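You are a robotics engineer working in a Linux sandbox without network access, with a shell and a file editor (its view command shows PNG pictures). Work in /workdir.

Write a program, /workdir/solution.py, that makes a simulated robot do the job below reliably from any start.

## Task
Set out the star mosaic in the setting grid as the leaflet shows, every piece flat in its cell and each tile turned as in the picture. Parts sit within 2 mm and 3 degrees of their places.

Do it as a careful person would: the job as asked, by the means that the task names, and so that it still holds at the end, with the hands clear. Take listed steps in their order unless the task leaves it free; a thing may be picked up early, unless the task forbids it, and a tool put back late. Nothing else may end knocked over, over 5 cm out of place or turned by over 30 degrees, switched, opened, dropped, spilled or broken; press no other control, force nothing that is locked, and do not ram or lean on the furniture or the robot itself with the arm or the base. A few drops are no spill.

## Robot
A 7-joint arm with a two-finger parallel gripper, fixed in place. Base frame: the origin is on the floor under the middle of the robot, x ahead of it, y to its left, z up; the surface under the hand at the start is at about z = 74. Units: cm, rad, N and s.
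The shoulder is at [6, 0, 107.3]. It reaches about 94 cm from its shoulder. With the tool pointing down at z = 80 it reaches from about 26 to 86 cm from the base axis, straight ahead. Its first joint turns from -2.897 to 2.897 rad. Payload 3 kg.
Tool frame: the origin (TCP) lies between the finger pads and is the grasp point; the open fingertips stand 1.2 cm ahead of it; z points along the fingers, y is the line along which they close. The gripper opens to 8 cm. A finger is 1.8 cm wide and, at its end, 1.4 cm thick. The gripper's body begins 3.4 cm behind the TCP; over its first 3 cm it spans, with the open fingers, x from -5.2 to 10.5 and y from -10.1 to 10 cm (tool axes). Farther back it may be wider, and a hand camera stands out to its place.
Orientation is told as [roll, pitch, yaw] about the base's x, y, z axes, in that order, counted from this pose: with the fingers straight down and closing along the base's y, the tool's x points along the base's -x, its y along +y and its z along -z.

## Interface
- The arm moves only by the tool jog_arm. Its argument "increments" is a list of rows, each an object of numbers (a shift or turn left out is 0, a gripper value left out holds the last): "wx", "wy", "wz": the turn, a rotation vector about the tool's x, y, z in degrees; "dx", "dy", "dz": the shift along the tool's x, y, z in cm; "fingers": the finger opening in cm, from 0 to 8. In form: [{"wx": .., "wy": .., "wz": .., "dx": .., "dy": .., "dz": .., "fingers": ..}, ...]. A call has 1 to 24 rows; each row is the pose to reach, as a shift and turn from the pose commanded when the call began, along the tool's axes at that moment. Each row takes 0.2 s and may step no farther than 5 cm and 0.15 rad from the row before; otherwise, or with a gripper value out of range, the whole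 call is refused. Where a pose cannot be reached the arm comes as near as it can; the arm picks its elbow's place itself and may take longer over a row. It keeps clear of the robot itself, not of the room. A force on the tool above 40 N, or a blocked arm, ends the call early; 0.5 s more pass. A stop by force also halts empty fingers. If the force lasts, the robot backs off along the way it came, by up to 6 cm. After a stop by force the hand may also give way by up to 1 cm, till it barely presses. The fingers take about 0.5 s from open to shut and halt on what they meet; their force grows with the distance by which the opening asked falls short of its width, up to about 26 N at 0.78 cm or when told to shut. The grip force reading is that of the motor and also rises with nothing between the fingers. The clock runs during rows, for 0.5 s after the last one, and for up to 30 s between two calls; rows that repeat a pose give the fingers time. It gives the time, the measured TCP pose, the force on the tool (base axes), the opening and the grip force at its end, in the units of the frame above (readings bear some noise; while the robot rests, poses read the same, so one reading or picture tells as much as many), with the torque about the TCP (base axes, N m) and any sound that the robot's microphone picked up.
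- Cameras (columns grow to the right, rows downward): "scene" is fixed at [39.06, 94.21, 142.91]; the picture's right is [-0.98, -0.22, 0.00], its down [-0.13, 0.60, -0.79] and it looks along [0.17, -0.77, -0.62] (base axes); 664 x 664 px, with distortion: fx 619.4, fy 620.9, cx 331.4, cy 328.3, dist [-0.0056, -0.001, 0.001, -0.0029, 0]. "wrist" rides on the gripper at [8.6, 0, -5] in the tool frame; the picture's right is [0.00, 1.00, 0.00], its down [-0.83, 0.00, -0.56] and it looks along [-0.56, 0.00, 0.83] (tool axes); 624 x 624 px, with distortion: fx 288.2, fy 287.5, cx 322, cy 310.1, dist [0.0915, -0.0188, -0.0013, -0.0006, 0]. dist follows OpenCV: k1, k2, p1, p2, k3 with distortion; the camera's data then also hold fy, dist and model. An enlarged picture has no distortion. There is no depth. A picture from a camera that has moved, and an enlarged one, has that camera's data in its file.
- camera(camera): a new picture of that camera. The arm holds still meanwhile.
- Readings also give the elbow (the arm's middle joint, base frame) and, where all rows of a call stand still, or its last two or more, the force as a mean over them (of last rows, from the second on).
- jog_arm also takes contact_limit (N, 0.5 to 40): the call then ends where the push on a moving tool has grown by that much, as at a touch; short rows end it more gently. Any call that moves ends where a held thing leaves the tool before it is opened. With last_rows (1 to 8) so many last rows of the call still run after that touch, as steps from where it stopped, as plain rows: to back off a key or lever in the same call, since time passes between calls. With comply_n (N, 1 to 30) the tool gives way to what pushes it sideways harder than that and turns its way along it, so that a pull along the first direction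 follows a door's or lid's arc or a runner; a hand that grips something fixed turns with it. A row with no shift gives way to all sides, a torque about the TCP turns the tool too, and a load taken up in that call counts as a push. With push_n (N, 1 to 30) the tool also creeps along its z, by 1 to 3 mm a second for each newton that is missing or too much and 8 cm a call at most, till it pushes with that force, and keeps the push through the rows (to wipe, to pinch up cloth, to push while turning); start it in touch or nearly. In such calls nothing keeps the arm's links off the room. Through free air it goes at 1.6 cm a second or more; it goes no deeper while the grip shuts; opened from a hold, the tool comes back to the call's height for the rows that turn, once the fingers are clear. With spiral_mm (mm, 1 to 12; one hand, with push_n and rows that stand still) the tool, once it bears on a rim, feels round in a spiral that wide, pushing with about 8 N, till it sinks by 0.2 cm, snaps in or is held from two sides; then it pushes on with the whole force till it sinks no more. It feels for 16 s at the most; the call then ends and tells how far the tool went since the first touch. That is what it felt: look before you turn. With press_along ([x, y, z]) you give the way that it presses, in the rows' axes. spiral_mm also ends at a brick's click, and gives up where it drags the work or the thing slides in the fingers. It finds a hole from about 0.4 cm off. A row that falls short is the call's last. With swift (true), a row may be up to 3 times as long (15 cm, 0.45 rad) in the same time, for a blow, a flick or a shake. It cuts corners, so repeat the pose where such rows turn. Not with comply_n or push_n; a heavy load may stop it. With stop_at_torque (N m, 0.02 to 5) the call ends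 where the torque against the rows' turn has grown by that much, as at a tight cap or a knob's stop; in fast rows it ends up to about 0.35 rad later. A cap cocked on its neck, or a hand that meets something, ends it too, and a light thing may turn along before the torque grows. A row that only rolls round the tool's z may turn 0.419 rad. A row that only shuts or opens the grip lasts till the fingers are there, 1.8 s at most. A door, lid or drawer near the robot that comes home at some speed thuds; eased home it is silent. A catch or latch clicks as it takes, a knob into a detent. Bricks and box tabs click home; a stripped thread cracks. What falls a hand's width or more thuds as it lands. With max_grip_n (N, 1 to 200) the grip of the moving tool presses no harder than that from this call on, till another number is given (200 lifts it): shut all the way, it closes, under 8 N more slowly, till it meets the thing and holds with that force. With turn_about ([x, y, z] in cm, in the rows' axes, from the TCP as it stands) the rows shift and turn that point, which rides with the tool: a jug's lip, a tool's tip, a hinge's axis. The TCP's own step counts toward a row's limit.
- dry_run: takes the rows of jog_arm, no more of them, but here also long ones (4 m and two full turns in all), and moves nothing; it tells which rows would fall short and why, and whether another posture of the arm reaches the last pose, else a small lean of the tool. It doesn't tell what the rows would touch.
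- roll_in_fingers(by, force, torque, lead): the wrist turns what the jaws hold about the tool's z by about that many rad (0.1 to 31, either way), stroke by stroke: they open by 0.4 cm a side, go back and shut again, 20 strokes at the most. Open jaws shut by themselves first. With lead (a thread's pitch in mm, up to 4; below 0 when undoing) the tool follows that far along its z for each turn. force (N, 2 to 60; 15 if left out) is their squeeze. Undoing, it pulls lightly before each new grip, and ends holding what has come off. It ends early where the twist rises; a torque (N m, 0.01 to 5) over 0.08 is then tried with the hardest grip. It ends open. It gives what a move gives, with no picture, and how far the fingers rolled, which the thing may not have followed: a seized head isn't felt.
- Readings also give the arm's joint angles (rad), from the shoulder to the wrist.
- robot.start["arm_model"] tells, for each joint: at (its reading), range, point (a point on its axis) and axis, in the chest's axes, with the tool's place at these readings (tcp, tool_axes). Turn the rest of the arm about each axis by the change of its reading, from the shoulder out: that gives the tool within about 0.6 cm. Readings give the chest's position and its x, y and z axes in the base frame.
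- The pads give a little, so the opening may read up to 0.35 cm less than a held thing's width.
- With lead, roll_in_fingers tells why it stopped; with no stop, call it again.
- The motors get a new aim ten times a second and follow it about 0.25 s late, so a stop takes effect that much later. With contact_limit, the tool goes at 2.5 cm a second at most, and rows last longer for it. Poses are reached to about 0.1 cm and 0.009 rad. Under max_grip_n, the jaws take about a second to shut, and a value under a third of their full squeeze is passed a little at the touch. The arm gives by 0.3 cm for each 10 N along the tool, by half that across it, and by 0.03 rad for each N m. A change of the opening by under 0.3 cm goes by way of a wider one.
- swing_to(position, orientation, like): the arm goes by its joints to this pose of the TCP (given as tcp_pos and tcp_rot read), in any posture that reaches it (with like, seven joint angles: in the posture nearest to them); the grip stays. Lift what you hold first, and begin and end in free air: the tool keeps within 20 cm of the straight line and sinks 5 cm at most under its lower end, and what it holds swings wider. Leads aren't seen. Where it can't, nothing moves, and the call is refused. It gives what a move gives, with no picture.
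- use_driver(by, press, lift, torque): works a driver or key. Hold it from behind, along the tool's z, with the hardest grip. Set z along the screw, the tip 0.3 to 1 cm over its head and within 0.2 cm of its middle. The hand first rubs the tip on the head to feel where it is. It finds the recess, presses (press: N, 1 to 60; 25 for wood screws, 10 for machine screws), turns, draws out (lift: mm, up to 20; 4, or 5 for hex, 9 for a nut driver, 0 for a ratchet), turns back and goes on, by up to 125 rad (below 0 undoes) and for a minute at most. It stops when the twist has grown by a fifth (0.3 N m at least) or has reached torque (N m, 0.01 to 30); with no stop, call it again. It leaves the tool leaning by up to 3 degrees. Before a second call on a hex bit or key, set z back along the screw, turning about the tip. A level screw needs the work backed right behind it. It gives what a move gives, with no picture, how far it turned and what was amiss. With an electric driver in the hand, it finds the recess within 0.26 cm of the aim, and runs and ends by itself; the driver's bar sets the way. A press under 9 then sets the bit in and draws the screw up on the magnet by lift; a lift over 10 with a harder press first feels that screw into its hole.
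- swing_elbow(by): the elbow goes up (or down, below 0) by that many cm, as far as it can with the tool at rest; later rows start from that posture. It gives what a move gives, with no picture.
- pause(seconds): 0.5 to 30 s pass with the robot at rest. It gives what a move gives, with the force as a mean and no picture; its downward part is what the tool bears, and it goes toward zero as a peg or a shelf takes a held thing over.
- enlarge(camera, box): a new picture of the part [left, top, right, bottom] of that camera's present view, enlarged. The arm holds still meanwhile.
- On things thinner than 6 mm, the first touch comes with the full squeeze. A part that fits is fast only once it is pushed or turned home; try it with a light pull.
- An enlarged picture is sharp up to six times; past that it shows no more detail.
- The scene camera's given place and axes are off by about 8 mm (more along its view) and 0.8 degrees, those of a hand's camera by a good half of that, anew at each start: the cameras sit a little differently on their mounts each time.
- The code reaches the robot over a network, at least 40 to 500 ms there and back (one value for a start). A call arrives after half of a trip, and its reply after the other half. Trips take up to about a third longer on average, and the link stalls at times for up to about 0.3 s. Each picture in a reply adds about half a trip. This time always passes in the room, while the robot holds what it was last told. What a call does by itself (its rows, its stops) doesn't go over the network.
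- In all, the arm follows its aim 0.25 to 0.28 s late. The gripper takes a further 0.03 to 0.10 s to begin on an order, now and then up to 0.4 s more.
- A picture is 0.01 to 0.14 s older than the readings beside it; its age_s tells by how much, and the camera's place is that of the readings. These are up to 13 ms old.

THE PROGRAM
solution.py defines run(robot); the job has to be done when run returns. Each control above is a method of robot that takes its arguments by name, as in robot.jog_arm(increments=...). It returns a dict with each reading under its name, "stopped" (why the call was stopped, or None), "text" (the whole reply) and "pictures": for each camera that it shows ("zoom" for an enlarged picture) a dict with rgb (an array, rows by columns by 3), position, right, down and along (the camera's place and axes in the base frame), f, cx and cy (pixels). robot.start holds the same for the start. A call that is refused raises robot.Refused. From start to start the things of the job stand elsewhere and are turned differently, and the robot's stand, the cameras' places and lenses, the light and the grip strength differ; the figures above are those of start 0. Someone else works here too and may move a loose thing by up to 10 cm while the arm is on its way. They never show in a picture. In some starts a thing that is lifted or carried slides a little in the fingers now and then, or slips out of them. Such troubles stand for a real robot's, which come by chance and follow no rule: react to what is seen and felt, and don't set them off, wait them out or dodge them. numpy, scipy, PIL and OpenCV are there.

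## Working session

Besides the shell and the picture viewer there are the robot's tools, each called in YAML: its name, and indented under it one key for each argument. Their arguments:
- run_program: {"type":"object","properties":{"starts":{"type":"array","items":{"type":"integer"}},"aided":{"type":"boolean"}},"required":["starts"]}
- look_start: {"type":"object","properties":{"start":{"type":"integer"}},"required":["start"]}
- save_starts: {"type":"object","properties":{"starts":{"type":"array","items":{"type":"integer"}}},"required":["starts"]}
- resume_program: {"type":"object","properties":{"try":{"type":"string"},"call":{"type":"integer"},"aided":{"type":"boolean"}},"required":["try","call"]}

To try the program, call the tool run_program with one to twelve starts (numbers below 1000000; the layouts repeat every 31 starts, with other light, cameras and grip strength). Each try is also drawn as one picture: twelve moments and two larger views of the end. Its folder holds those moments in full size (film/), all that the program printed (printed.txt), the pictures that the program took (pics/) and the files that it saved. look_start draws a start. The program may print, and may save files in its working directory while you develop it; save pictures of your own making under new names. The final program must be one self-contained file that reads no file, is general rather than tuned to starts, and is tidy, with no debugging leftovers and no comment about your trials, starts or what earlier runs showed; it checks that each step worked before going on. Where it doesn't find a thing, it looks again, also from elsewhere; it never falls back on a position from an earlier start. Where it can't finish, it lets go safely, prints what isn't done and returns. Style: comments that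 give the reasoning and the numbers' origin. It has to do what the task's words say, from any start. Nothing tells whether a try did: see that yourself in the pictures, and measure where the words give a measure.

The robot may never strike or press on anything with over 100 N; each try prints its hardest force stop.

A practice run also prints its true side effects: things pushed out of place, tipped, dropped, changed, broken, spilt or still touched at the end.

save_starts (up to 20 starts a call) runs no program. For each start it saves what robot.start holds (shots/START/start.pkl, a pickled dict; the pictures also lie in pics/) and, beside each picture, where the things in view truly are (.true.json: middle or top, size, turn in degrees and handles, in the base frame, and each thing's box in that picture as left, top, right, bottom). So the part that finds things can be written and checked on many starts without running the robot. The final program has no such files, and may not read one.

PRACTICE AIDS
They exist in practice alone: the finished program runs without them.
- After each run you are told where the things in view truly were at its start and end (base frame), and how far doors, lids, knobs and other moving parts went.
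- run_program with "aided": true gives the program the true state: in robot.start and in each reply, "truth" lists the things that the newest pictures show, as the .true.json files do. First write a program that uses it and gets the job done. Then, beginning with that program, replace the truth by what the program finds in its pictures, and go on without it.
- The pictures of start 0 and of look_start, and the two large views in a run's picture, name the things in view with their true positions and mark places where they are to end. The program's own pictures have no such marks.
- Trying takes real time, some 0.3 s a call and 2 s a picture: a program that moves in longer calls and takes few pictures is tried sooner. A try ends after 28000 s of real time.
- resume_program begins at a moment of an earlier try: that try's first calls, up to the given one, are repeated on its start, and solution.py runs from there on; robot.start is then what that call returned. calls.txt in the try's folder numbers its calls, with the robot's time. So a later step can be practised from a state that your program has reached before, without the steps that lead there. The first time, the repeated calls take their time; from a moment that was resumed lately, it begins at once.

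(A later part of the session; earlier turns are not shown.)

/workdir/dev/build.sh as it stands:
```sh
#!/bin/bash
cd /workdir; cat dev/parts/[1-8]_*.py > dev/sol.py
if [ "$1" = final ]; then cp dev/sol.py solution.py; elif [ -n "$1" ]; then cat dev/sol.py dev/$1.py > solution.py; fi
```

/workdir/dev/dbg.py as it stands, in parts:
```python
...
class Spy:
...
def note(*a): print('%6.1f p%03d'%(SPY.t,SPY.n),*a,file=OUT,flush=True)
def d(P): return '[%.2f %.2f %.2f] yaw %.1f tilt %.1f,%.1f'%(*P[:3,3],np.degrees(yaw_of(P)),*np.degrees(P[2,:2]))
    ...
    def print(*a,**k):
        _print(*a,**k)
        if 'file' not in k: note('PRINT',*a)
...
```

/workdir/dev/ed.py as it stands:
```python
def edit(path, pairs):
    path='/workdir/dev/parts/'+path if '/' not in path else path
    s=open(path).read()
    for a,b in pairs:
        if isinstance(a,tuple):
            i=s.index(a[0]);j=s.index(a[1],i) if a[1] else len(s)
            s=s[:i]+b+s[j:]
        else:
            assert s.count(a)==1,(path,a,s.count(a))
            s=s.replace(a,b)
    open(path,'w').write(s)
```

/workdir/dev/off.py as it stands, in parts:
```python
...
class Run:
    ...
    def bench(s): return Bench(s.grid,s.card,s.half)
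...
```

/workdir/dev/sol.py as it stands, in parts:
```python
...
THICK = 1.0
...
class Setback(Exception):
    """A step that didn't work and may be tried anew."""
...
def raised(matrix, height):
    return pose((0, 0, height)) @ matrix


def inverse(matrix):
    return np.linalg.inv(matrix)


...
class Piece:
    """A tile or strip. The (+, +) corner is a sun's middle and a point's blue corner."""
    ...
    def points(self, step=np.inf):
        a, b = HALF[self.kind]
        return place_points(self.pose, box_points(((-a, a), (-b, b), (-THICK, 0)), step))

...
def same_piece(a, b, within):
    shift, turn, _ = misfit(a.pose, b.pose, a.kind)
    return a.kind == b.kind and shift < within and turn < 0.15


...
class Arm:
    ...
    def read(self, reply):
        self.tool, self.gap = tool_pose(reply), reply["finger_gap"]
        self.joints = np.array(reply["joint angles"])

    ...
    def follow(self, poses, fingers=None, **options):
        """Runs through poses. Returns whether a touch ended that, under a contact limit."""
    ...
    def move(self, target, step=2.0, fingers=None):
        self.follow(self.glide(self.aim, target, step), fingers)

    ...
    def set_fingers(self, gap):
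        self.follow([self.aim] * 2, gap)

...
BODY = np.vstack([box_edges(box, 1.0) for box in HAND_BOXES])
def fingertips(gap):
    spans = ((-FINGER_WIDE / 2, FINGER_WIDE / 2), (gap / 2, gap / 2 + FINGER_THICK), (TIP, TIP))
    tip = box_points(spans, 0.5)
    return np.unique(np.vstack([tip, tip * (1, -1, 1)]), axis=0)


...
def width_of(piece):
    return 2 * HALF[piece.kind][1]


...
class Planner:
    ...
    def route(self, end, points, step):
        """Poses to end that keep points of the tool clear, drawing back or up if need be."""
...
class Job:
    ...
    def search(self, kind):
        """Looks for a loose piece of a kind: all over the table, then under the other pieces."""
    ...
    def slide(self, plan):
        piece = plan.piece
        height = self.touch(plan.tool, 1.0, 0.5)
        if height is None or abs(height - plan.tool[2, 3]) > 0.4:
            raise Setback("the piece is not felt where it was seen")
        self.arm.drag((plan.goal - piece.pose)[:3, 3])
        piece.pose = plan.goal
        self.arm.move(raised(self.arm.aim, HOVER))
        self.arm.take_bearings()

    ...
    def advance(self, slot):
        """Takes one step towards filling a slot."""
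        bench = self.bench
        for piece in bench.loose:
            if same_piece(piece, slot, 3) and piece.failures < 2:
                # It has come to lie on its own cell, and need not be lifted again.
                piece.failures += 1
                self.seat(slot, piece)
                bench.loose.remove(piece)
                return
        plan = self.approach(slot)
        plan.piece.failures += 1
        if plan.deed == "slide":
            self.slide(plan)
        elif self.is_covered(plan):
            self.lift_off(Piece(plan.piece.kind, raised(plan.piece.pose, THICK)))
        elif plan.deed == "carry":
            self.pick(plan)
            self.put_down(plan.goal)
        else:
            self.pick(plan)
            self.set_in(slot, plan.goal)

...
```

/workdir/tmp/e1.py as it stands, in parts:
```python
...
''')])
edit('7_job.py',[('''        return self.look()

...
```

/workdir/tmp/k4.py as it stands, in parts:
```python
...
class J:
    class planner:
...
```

```bash
cd /workdir && grep -n "strip 0\.\|strip 1\.\| st[01]\.\|mount\|===== step 6\|PRINT step 6" runs/026_start140/trace.txt | cut -c1-200; tail -22 runs/026_start140/trace.txt | cut -c1-180; ls runs/026_start140; ls -d runs/*/pics 2>/dev/null | wc -l; ls shots | wc -l; ls shots/0 shots/0/pics
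```

```text
4:  86.9 p011 scan 16 di1.00@82,37,75.0 st1.00@66,51,75.0 di1.00@47,26,75.0 di1.00@74,29,75.0 st0.99@68,45,75.0 po0.99@65,31,75.0 po0.99@66,39,75.0 su0.98@83,28,75.0 po0.94@75,37,75.0
5:  86.9 p011 scan 18 su1.00@64,-9,75.0 di1.00@76,-9,75.0 po0.99@55,-9,75.0 po0.98@63,-19,75.0 po0.98@83,-12,75.0 po0.98@71,-17,75.0 st0.96@67,-34,75.0 st0.84@65,-25,75.0
7: 104.1 p012 scan 18 di1.00@82,37,75.0 st1.00@66,51,75.0 po1.00@75,37,75.0 st1.00@68,45,75.0 po0.99@66,39,75.0
8: 113.7 p013 scan 19 st1.00@66,51,75.0 st1.00@68,45,75.0 di1.00@47,26,75.0 su1.00@49,35,75.0 po0.98@66,39,75.0 po0.98@65,31,75.0 po0.92@75,37,75.0
10: 119.4 p014 mount [ 0.308  0.142 -0.047] [ 0.0027 -0.0006 -0.0018] grid [68.16 9.96 74.83] yaw 0.0 tilt 0.0,0.0 card [90.31 11.05 74.03] yaw 3.8 tilt 0.0,0.0 21.5 loose 20
18: 119.4 p014     strip 1.00 [66.36 51.27 75.03] yaw 170.2 tilt 0.0,0.0
19: 119.4 p014     strip 1.00 [68.20 45.20 75.03] yaw 0.0 tilt -0.0,-0.0
26: 119.4 p014     strip 0.96 [67.22 -34.49 75.03] yaw 27.7 tilt 0.0,-0.0
27: 119.4 p014     strip 0.84 [65.33 -25.26 75.03] yaw 173.0 tilt -0.0,0.0
156: 637.7 p049 scan 12 st1.00@65,-25,75.0 po0.99@67,-9,75.0 po0.97@63,-19,75.0
166: 679.5 p052 scan 11 po1.00@66,39,75.0 st0.90@68,45,75.0
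249: 988.7 p075 scan 5 di1.00@82,37,75.0 st1.00@68,45,75.0
267:1078.5 p081 scan 5 di1.00@76,1,76.3 st0.63@71,-2,76.6
276:1108.7 p083 ===== step 6, strip 1
277:1112.8 p084 scan 4 st1.00@65,-25,75.0 st0.89@67,-34,75.0
278:1118.2 p084 plan set strip 0.89 [67.21 -34.33 75.03] yaw 27.8 tilt -0.0,0.0 | grasp [65.81 -35.08 75.63] yaw 27.8 tilt -0.0,0.0 gap 3.0 
282:1137.0 p084 PRINT step 6, strip 1: injected slip
284:1143.4 p085 scan 4 st0.81@79,8,76.8
288:1159.5 p086 PRINT step 6, strip 1: the piece is not felt at its cell
292:1191.1 p089 scan 3 st1.00@65,-25,75.0
293:1196.3 p089 plan set strip 1.00 [65.29 -25.26 75.03] yaw 173.0 tilt 0.0,-0.0 | grasp [63.71 -25.07 75.63] yaw -7.0 tilt -0.0,0.0 gap 3.0 
302:1230.5 p091 ===== step 6, strip 2
303:1235.2 p092 scan 2 st1.00@66,51,75.0 st1.00@68,45,75.0
304:1240.4 p092 plan set strip 1.00 [68.18 45.24 75.03] yaw 0.2 tilt 0.0,-0.0 | grasp [69.77 45.24 75.63] yaw -179.8 tilt -0.0,0.0 gap 3.0 
312:1272.1 p094 ===== step 6, strip 3
313:1275.2 p095 scan 1 st0.98@66,51,75.0
314:1280.4 p095 plan set strip 0.98 [66.34 51.28 75.03] yaw 170.3 tilt -0.0,0.0 | grasp [64.77 51.55 75.63] yaw -9.7 tilt 0.0,-0.0 gap 3.0 
322:1315.1 p097 ===== step 6, strip 4
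329:1346.0 p103 scan 1 st0.65@83,9,75.0
338:1409.6 p111 scan 1 st0.66@83,9,75.0
347:1471.0 p119 scan 1 st0.66@83,9,75.0
356:1534.5 p127 scan 1 st0.62@83,9,75.0
365:1596.8 p135 scan 1 st0.61@83,9,75.0
374:1657.5 p143 scan 1 st0.64@83,9,75.0
376:1687.4 p145 scan 1 st0.60@83,9,75.0
377:1687.4 p145 PRINT step 6, strip 4: no piece stays where it was seen
379:1694.4 p146 scan 1 st0.60@83,9,75.0
388:1755.2 p154 scan 1 st0.61@83,9,75.0
397:1812.4 p162 scan 1 st0.62@83,9,75.0
399:1837.7 p164 scan 1 st0.58@83,9,75.0
400:1846.3 p164 plan slide strip 0.58 [82.83 8.99 75.03] yaw 92.2 tilt -0.0,-0.0 | grasp [82.83 8.76 76.23] yaw 52.5 tilt 0.0,0.0 gap 0.5 | goal [83.33 -4.00 75.03] yaw 92.2 tilt -0.0,-0.0
402:1854.5 p164 PRINT step 6, strip 4: stopped in row 13: the force on the tool passed its limit at 40 N (the readings are from after the stop); the commanded pose is now the measured one
405:1873.9 p166 scan 1 st0.98@83,6,75.0
406:1880.2 p166 plan slide strip 0.98 [82.99 6.17 75.03] yaw 91.0 tilt -0.0,0.0 | grasp [82.99 5.98 76.23] yaw 27.5 tilt 0.0,0.0 gap 0.5 | goal [83.18 -4.83 75.03] yaw 91.0 tilt -0.0,0.0
408:1893.6 p167 scan 1 st0.89@83,4,75.0
409:1901.9 p167 plan slide strip 0.89 [83.05 3.86 75.03] yaw 91.0 tilt -0.0,0.0 | grasp [83.05 3.76 76.23] yaw -20.1 tilt 0.0,0.0 gap 0.5 | goal [83.20 -5.14 75.03] yaw 91.0 tilt -0.0,0.0
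411:1914.4 p168 scan 1 st1.00@83,-5,75.0
412:1919.4 p168 plan set strip 1.00 [83.22 -4.90 75.03] yaw 90.8 tilt -0.0,0.0 | grasp [83.24 -6.49 75.63] yaw 90.8 tilt -0.0,0.0 gap 3.0 
1846.3 p164 plan slide strip 0.58 [82.83 8.99 75.03] yaw 92.2 tilt -0.0,-0.0 | grasp [82.83 8.76 76.23] yaw 52.5 tilt 0.0,0.0 gap 0.5 | goal [83.33 -4.00 75.03] yaw 92.2 tilt -0.0,
1846.3 p164        TRUE err [ 3.23 -1.01 -0.77] yaw 90.0 tilt 0
1854.5 p164 PRINT step 6, strip 4: stopped in row 13: the force on the tool passed its limit at 40 N (the readings are from after the stop); the commanded pose is now the measured 
1854.5 p164 RECOVER 1.5
1860.0 p165 scan 1 
1873.9 p166 scan 1 st0.98@83,6,75.0
1880.2 p166 plan slide strip 0.98 [82.99 6.17 75.03] yaw 91.0 tilt -0.0,0.0 | grasp [82.99 5.98 76.23] yaw 27.5 tilt 0.0,0.0 gap 0.5 | goal [83.18 -4.83 75.03] yaw 91.0 tilt -0.0,0
1880.2 p166        TRUE err [ 3.39 -3.83 -0.77] yaw 90.0 tilt 0
1893.6 p167 scan 1 st0.89@83,4,75.0
1901.9 p167 plan slide strip 0.89 [83.05 3.86 75.03] yaw 91.0 tilt -0.0,0.0 | grasp [83.05 3.76 76.23] yaw -20.1 tilt 0.0,0.0 gap 0.5 | goal [83.20 -5.14 75.03] yaw 91.0 tilt -0.0,
1901.9 p167        TRUE err [ 3.45 -6.14 -0.77] yaw 90.0 tilt 0
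1914.4 p168 scan 1 st1.00@83,-5,75.0
1919.4 p168 plan set strip 1.00 [83.22 -4.90 75.03] yaw 90.8 tilt -0.0,0.0 | grasp [83.24 -6.49 75.63] yaw 90.8 tilt -0.0,0.0 gap 3.0 
1919.4 p168        TRUE err [  3.62 -14.9   -0.77] yaw 90.0 tilt 0
1927.2 p168 picked gap 1.73 held [1.66 -0.00 -0.50] yaw -0.0 tilt -0.0,0.0
1931.8 p169 held [1.75 -0.02 -0.50] yaw -0.1 tilt 0.0,0.0 fits 0.99 0.99 1
1935.9 p169   down True [-0.00 0.08 0.70] yaw 0.3 tilt -0.0,0.1 lag [ 0.   -0.07 -0.  ]
1943.8 p170 inspect 0.95 [0.00 0.12 0.00] yaw 0.1 tilt 0.0,-0.0
1943.8 p170        TRUE err [-11.43 -11.42   0.03] yaw 90.0 tilt 0
1949.9 p170 proud -0.005
1970.1 p173 doubtful []
1970.1 p173 PRINT The mosaic is set out.
calls.txt
film.png
log.pkl
printed.txt
solution.py
trace.txt
2
20
shots/0:
pics
start.pkl

shots/0/pics:
000_scene.json
000_scene.png
000_scene.true.json
000_wrist.json
000_wrist.png
000_wrist.true.json
```

```bash
cd /workdir && cat > tmp/s1.py <<'E'
import glob,re,sys
for f in sorted(sum((glob.glob('/workdir/runs/%s*/trace.txt'%a) for a in sys.argv[1:]),[])):
    L=open(f).read().split('\n');on=False;out=[]
    for l in L:
        t=l[12:]
        if t.startswith('====') or 'doubtful' in t:
            if on: print(f.split('/')[3],' | '.join(out[:16]))
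            on=False;out=[]
        if 'PRINT step 6' in t and ('slip' in t or 'left the tool' in t) and not on: on=True;out.append(t[14:21]);continue
        if not on: continue
        if t.startswith('scan'): out.append('scan '+' '.join(x[2:] for x in t.split()[2:] if x[:2]=='st'))
        elif t.startswith('inspect'): out.append('insp '+t.split()[1]+' y'+t.split('yaw ')[1].split()[0])
        elif 'TRUE' in t:
            e=[float(x) for x in re.search(r'\[(.*)\]',t)[1].split()]
            if abs(e[0])+abs(e[1])<5: out[-1]+=' (T %s)'%t.split('] ')[1].replace('yaw ','').replace(' tilt ','/')
        elif t.startswith('proud'): out.append(t)
        elif t.startswith('plan'): out.append(' '.join(t.split()[1:2]+t.split()[3:9]))
        elif t.startswith('PRINT'): out.append('!'+t.split(': ',1)[-1][4:26])
        elif t.startswith('picked'): out.append('picked')
    if on: print(f.split('/')[3],' | '.join(out[:16]),'FAILED')
E
python tmp/s1.py 025 026
```

```text
025_start126 strip 1 | scan  | insp 0.81 y0.0 (T 99.0/12) | proud 0.910 | insp 0.83 y0.5 (T 102.0/12) | proud 0.950 | !fingers did not close  | scan 0.99@83,8,75.0 0.77@80,10,75.7 | scan 1.00@71,-35,75.0 | set 1.00 [71.48 -35.39 75.04] yaw 2.7 | picked | insp 0.91 y-0.0 (T 89.0/0) | proud -0.030
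025_start126 strip 3 | scan 0.56@54,9,75.0 | insp 0.71 y0.0 (T 90.0/0) | proud None | !piece is not felt at i | scan 0.53@54,9,75.0 | !piece is not seen at i | scan  | scan 0.87@54,9,75.0 | scan 1.00@73,46,75.0 | slide 1.00 [72.81 45.65 75.04] yaw 5.5 (T 6.0/0) | scan 1.00@68,45,75.0 | set 1.00 [67.84 45.10 75.04] yaw 5.6 (T 6.0/0) | picked | insp 0.98 y-0.1 (T -90.0/0) | proud -0.010
025_start135 strip 1 | scan 0.97@84,10,75.0 0.77@80,10,75.7 | scan 0.97@62,54,75.0 | set 0.97 [62.13 54.23 75.02] yaw 160.2 (T -20.0/0) | picked | insp 0.80 y0.1 (T -90.0/0) | proud -0.005
025_start135 strip 3 | scan 0.72@54,10,75.0 | insp 0.64 y-0.2 (T 90.0/0) | proud None | !piece is not felt at i | scan 0.76@54,10,75.0 | !piece is not seen at i | scan 0.89@54,10,75.0 | scan 0.84@54,10,75.0 | slide 0.84 [53.92 10.17 75.02] yaw 90.0 (T 90.0/0) | scan 0.84@54,10,75.0 | scan 0.91@84,-1,75.0 | slide 0.91 [84.11 -0.99 75.02] yaw 92.0 | scan 1.00@85,-14,75.0 | slide 1.00 [84.54 -13.88 75.02] yaw 91.8 | scan 0.98@81,-16,75.0
025_start136 strip 1 | scan 0.66@80,10,75.9 | insp 0.70 y0.4 (T 84.0/12) | proud 0.895 | insp 0.55 y-0.5 (T 86.0/12) | proud 0.885 | picked | insp 0.90 y-0.1 | proud None | !piece is not felt at i | scan  | scan  | scan 0.90@51,6,75.0 | set 0.90 [51.12 6.17 75.03] yaw 89.5 (T 89.0/0) | picked | insp 0.89 y-0.0 (T 90.0/0)
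025_start136 strip 3 | scan 0.79@53,9,75.0 | scan 0.87@53,9,75.0 | slide 0.87 [53.46 9.37 75.03] yaw 87.2 | scan 1.00@52,10,75.0 | set 1.00 [52.44 9.80 75.03] yaw 89.9 | !nger met something bes | scan 0.97@52,10,75.0 | scan 0.98@52,10,75.0 | set 0.98 [52.44 9.82 75.03] yaw 89.9 | !nger met something bes | scan 0.98@52,10,75.0 | scan 0.99@52,10,75.0 | set 0.99 [52.46 9.90 75.03] yaw 89.9 | !nger met something bes | scan 0.93@52,10,75.0 FAILED
025_start137 strip 1 | scan 0.74@80,10,75.7 | insp 0.73 y0.5 (T -78.0/11) | proud 0.875 | insp 0.84 y-0.7 (T -77.0/11) | proud 0.935 | picked | insp 0.70 y-0.6 | proud None | !piece is not felt at i | scan 0.82@80,10,75.7 | scan  | scan  | scan 1.00@51,2,75.0 | scan 1.00@51,2,75.0 | set 1.00 [50.54 2.40 75.03] yaw 89.2 (T -91.0/0)
025_start138 strip 1 | scan 0.87@83,10,75.0 0.78@80,10,75.8 | scan 0.98@58,53,75.0 0.86@70,46,75.0 | set 0.86 [70.44 46.06 75.04] yaw 3.3 (T 3.0/0) | picked | insp 0.93 y0.0 (T -90.0/0) | proud -0.000
025_start138 strip 3 | scan  | insp 0.74 y-0.0 | proud 0.900 | insp 0.47 y-0.5 | proud 0.910 | picked | insp 0.85 y0.0 | proud None | !piece is not felt at i | scan 0.93@51,10,75.0 | scan 1.00@51,10,75.0 | set 1.00 [51.15 9.75 75.04] yaw -90.8 | picked | insp 0.99 y-0.1 | proud -0.020
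026_start134 strip 1 | scan  | insp 0.62 y-0.5 (T 81.0/12) | proud 0.780 | insp 0.61 y-0.1 (T 82.0/2) | proud 0.500 | insp 0.65 y0.5 (T 92.0/0) | proud None | !piece is not felt at i | scan 0.89@83,10,75.0 0.62@74,0,76.4 | scan  | scan  | scan 0.63@70,55,75.0 0.51@58,47,75.0 | scan 0.98@83,10,75.0 | scan  | scan 0.90@70,-36,75.0
026_start134 strip 3 | scan 0.73@57,10,75.7 | insp 0.69 y0.3 (T 102.0/12) | proud 0.820 | insp 0.80 y0.2 (T 100.0/11) | proud 0.860 | picked | insp 0.81 y0.1 | proud None | !piece is not felt at i | scan 0.71@51,11,75.0 | scan 0.67@51,11,75.0 | scan 0.60@51,11,75.0 | scan 0.85@51,11,75.0 | set 0.85 [51.26 11.32 75.04] yaw 90.0 (T 90.0/0) | picked
026_start136 strip 1 | scan 0.65@80,11,76.4 | insp 0.58 y-0.0 (T 99.0/12) | proud 0.725 | insp 0.91 y-0.0 (T 88.0/0) | proud None | !piece is not felt at i | scan 0.97@83,11,75.0 | scan 0.98@70,-33,75.0 | set 0.98 [70.12 -33.41 75.04] yaw 10.8 | picked | insp 0.82 y0.0 (T 88.0/0) | proud -0.045
026_start139 strip 1 | scan 0.66@80,11,76.5 | insp 0.64 y0.2 (T -83.0/0) | proud 0.495 | insp 0.84 y0.0 (T -84.0/3) | proud 0.495 | insp 0.90 y-0.1 (T -90.0/36) | proud None | !piece is not felt at i | scan 0.61@82,10,75.9 | insp 1.00 y0.1 (T -90.0/36) | proud None | !piece is not felt at i | scan 0.61@82,10,75.5 | insp 0.86 y0.1 (T -90.0/36) | proud None FAILED
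026_start140 strip 1 | scan 0.81@79,8,76.8 | insp 0.75 y0.7 | proud None | !piece is not felt at i | scan  | scan  | scan 1.00@65,-25,75.0 | set 1.00 [65.29 -25.26 75.03] yaw 173.0 (T -7.0/0) | picked | insp 0.81 y0.5 (T 90.0/0) | proud -0.005
026_start141 strip 3 | scan 0.78@54,9,75.7 | insp 0.96 y-0.0 (T -90.0/32) | proud None | !piece is not felt at i | scan  | insp 0.88 y0.0 (T -90.0/32) | proud None | !piece is not felt at i | scan 0.67@54,9,75.6 | scan  | scan 0.62@54,10,75.7 | carry 0.62 [53.92 9.93 75.66] yaw 94.2 (T -90.0/32) | !ped in row 2: the forc | scan  | scan 0.70@54,9,75.0
026_start142 strip 1 | scan  | insp 0.71 y0.3 (T 82.0/12) | proud 0.925 | insp 0.68 y0.2 (T 84.0/13) | proud 0.925 | !fingers did not close  | scan  | insp 0.54 y-0.0 (T 87.0/17) | proud 0.555 | insp 0.65 y-0.3 (T 87.0/15) | proud 0.555 | insp 1.00 y-0.0 (T 90.0/0) | proud -0.005
026_start142 strip 3 | scan 0.89@53,11,75.0 | scan 0.89@53,11,75.0 | slide 0.89 [53.42 10.74 75.03] yaw 91.6 (T -88.0/0) | scan 1.00@52,11,75.0 | scan 0.85@76,45,75.0 | slide 0.85 [76.47 44.79 75.03] yaw 7.5 (T 8.0/0) | scan 0.93@69,44,75.0 | set 0.93 [68.54 43.71 75.03] yaw 7.6 (T 8.0/0) | picked | insp 1.00 y0.1 (T -90.0/0) | proud -0.025
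026_start143 strip 1 | scan 0.90@80,10,75.7 0.59@83,11,75.0 | insp 0.71 y-0.0 (T 90.0/0) | proud None | !piece is not felt at i | scan 0.51@83,11,75.0 | insp 0.75 y0.1 (T 90.0/0) | proud None | !piece is not felt at i | scan 0.72@83,11,75.0 | insp 0.78 y0.4 (T 90.0/0) | proud None | !piece is not felt at i | scan 0.77@80,10,75.7 0.68@83,11,75.0 | scan 0.99@83,11,75.0 | scan 0.70@83,11,75.0
026_start143 strip 3 | scan 0.63@57,10,75.8 | insp 0.52 y-0.0 (T -85.0/12) | proud 0.910 | insp 0.82 y0.0 (T -79.0/12) | proud 0.900 | picked | insp 0.82 y0.2 | proud None | !piece is not felt at i | scan 0.80@51,9,75.0 | scan 0.76@51,9,75.0 | scan 0.86@51,9,75.0 | scan 0.99@51,9,75.0 | set 0.99 [50.88 8.76 75.03] yaw -90.3 (T -90.0/0) | picked
026_start155 strip 1 | scan  | insp 0.64 y-0.0 (T 80.0/12) | proud 0.895 | insp 0.85 y-0.2 (T 79.0/11) | proud 0.925 | picked | insp 0.57 y-0.1 | proud None | !piece is not felt at i | scan  | scan 0.88@50,5,75.0 | set 0.88 [50.15 5.39 75.02] yaw 90.3 (T 90.0/0) | picked | insp 0.82 y-0.1 (T 90.0/0) | proud -0.005
026_start156 strip 1 | scan 0.70@80,10,75.8 | insp 0.79 y-0.6 (T 79.0/12) | proud 0.930 | insp 0.84 y-0.0 (T 80.0/11) | proud 0.910 | picked | insp 0.99 y-0.0 | proud None | !piece is not felt at i | scan  | scan  | scan 0.93@51,4,75.0 | set 0.93 [50.85 4.05 75.04] yaw 90.2 (T 90.0/0) | picked | insp 0.97 y0.1 (T 90.0/0)
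026_start156 strip 3 | scan 0.71@57,10,75.7 | insp 0.64 y-0.1 (T -81.0/11) | proud 0.870 | insp 0.71 y0.1 (T -85.0/0) | proud 0.490 | !ped in row 2: the forc | scan  | scan 1.00@57,10,75.9 | scan 1.00@80,-33,75.0 | !trip can be gripped | scan 0.99@80,-33,75.0 | scan 1.00@57,10,75.9 | !trip can be gripped | scan 0.83@57,10,75.9 | scan 1.00@57,10,75.9 FAILED
026_start157 strip 1 | scan  | insp 0.75 y-0.2 (T 80.0/0) | proud 0.885 | insp 0.84 y0.3 (T 80.0/0) | proud None | !piece is not felt at i | scan 0.79@78,10,76.8 | scan 0.75@77,10,77.0 | carry 0.75 [77.38 10.18 76.98] yaw 80.5 (T 80.0/0) | picked | scan  | scan 0.95@73,46,75.0 0.80@66,52,75.0 | set 0.80 [66.07 51.93 75.04] yaw 177.0 (T -3.0/0) | picked | insp 1.00 y0.1 (T -90.0/0)
026_start157 strip 3 | scan 0.87@54,11,75.0 | scan 0.81@54,11,75.0 | slide 0.81 [53.51 10.55 75.04] yaw 88.0 (T 88.0/0) | scan 1.00@52,10,75.0 | set 1.00 [51.92 10.40 75.04] yaw 87.3 (T 87.0/0) | picked | insp 0.99 y0.2 (T 90.0/0) | proud -0.025
```

```bash
cd /workdir && python - <<'E'
import sys;sys.path.insert(0,'/workdir/dev')
from ed import edit
edit('7_job.py',[('''        if height is None or abs(height - plan.tool[2, 3]) > 0.4:
''','''        # A piece that is felt too high time and again leans on something, and is dragged off it.
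        if height is None or abs(height - plan.tool[2, 3]) > 0.4 and piece.failures < 2:
'''),
('''            if same_piece(piece, slot, 3) and piece.failures < 2:
                # It has come to lie on its own cell, and need not be lifted again.
''','''            if same_piece(piece, slot, 3) and piece.failures % 4 < 2:
                # It has come to lie on its own cell. Sliding it home and lifting it take turns.
''')])
E
(cat dev/dbg.py; cat <<'E'
CAP=3600
_lower=Job.lower_into
TODO=list(range(2,20))+[16,17,18,19]
def lower_into(self,goal):
    n=len(self.bench.seated)
    if n not in TODO: return _lower(self,goal)
    TODO.remove(n)
    rng=np.random.default_rng(int(abs(self.mount[0,3])*1e6)+len(TODO))
    target=raised(goal,THICK+1.3)@inverse(self.held)
    pts=np.vstack([BODY,fingertips(self.arm.gap),Piece(self.carried.kind,self.held).points(2.0)])
    poses=self.planner.route(target,pts,2.5);k=int(rng.uniform(0.25,1.0)*len(poses));poses=(poses+[target]*3)[:k+3]
    note('FAULT',k,d(poses[k]@self.held))
    cut=max(0,len(poses)-24)
    if cut: self.arm.follow(poses[:cut])
    rows=self.arm.rows(poses[cut:]);rows[max(0,k-cut-1)]['fingers']=width_of(self.carried)+0.7
    r=self.robot.jog_arm(increments=rows);self.arm.read(r);self.arm.aim=self.arm.tool
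    self.arm.move(raised(self.arm.aim,1.2));self.arm.set_fingers(0.2)
    raise Setback('injected slip')
Job.lower_into=lower_into
_p2=_print
def _print(*a,**k):
    if 'file' in k or 'injected' not in str(a): _p2(*a,**k)
E
) > dev/faults5.py; dev/build.sh faults5; python -c "import ast;ast.parse(open('solution.py').read())"; awk 'length>100{print FILENAME": "FNR": "length}' dev/sol.py
```

```text
(no output)
```

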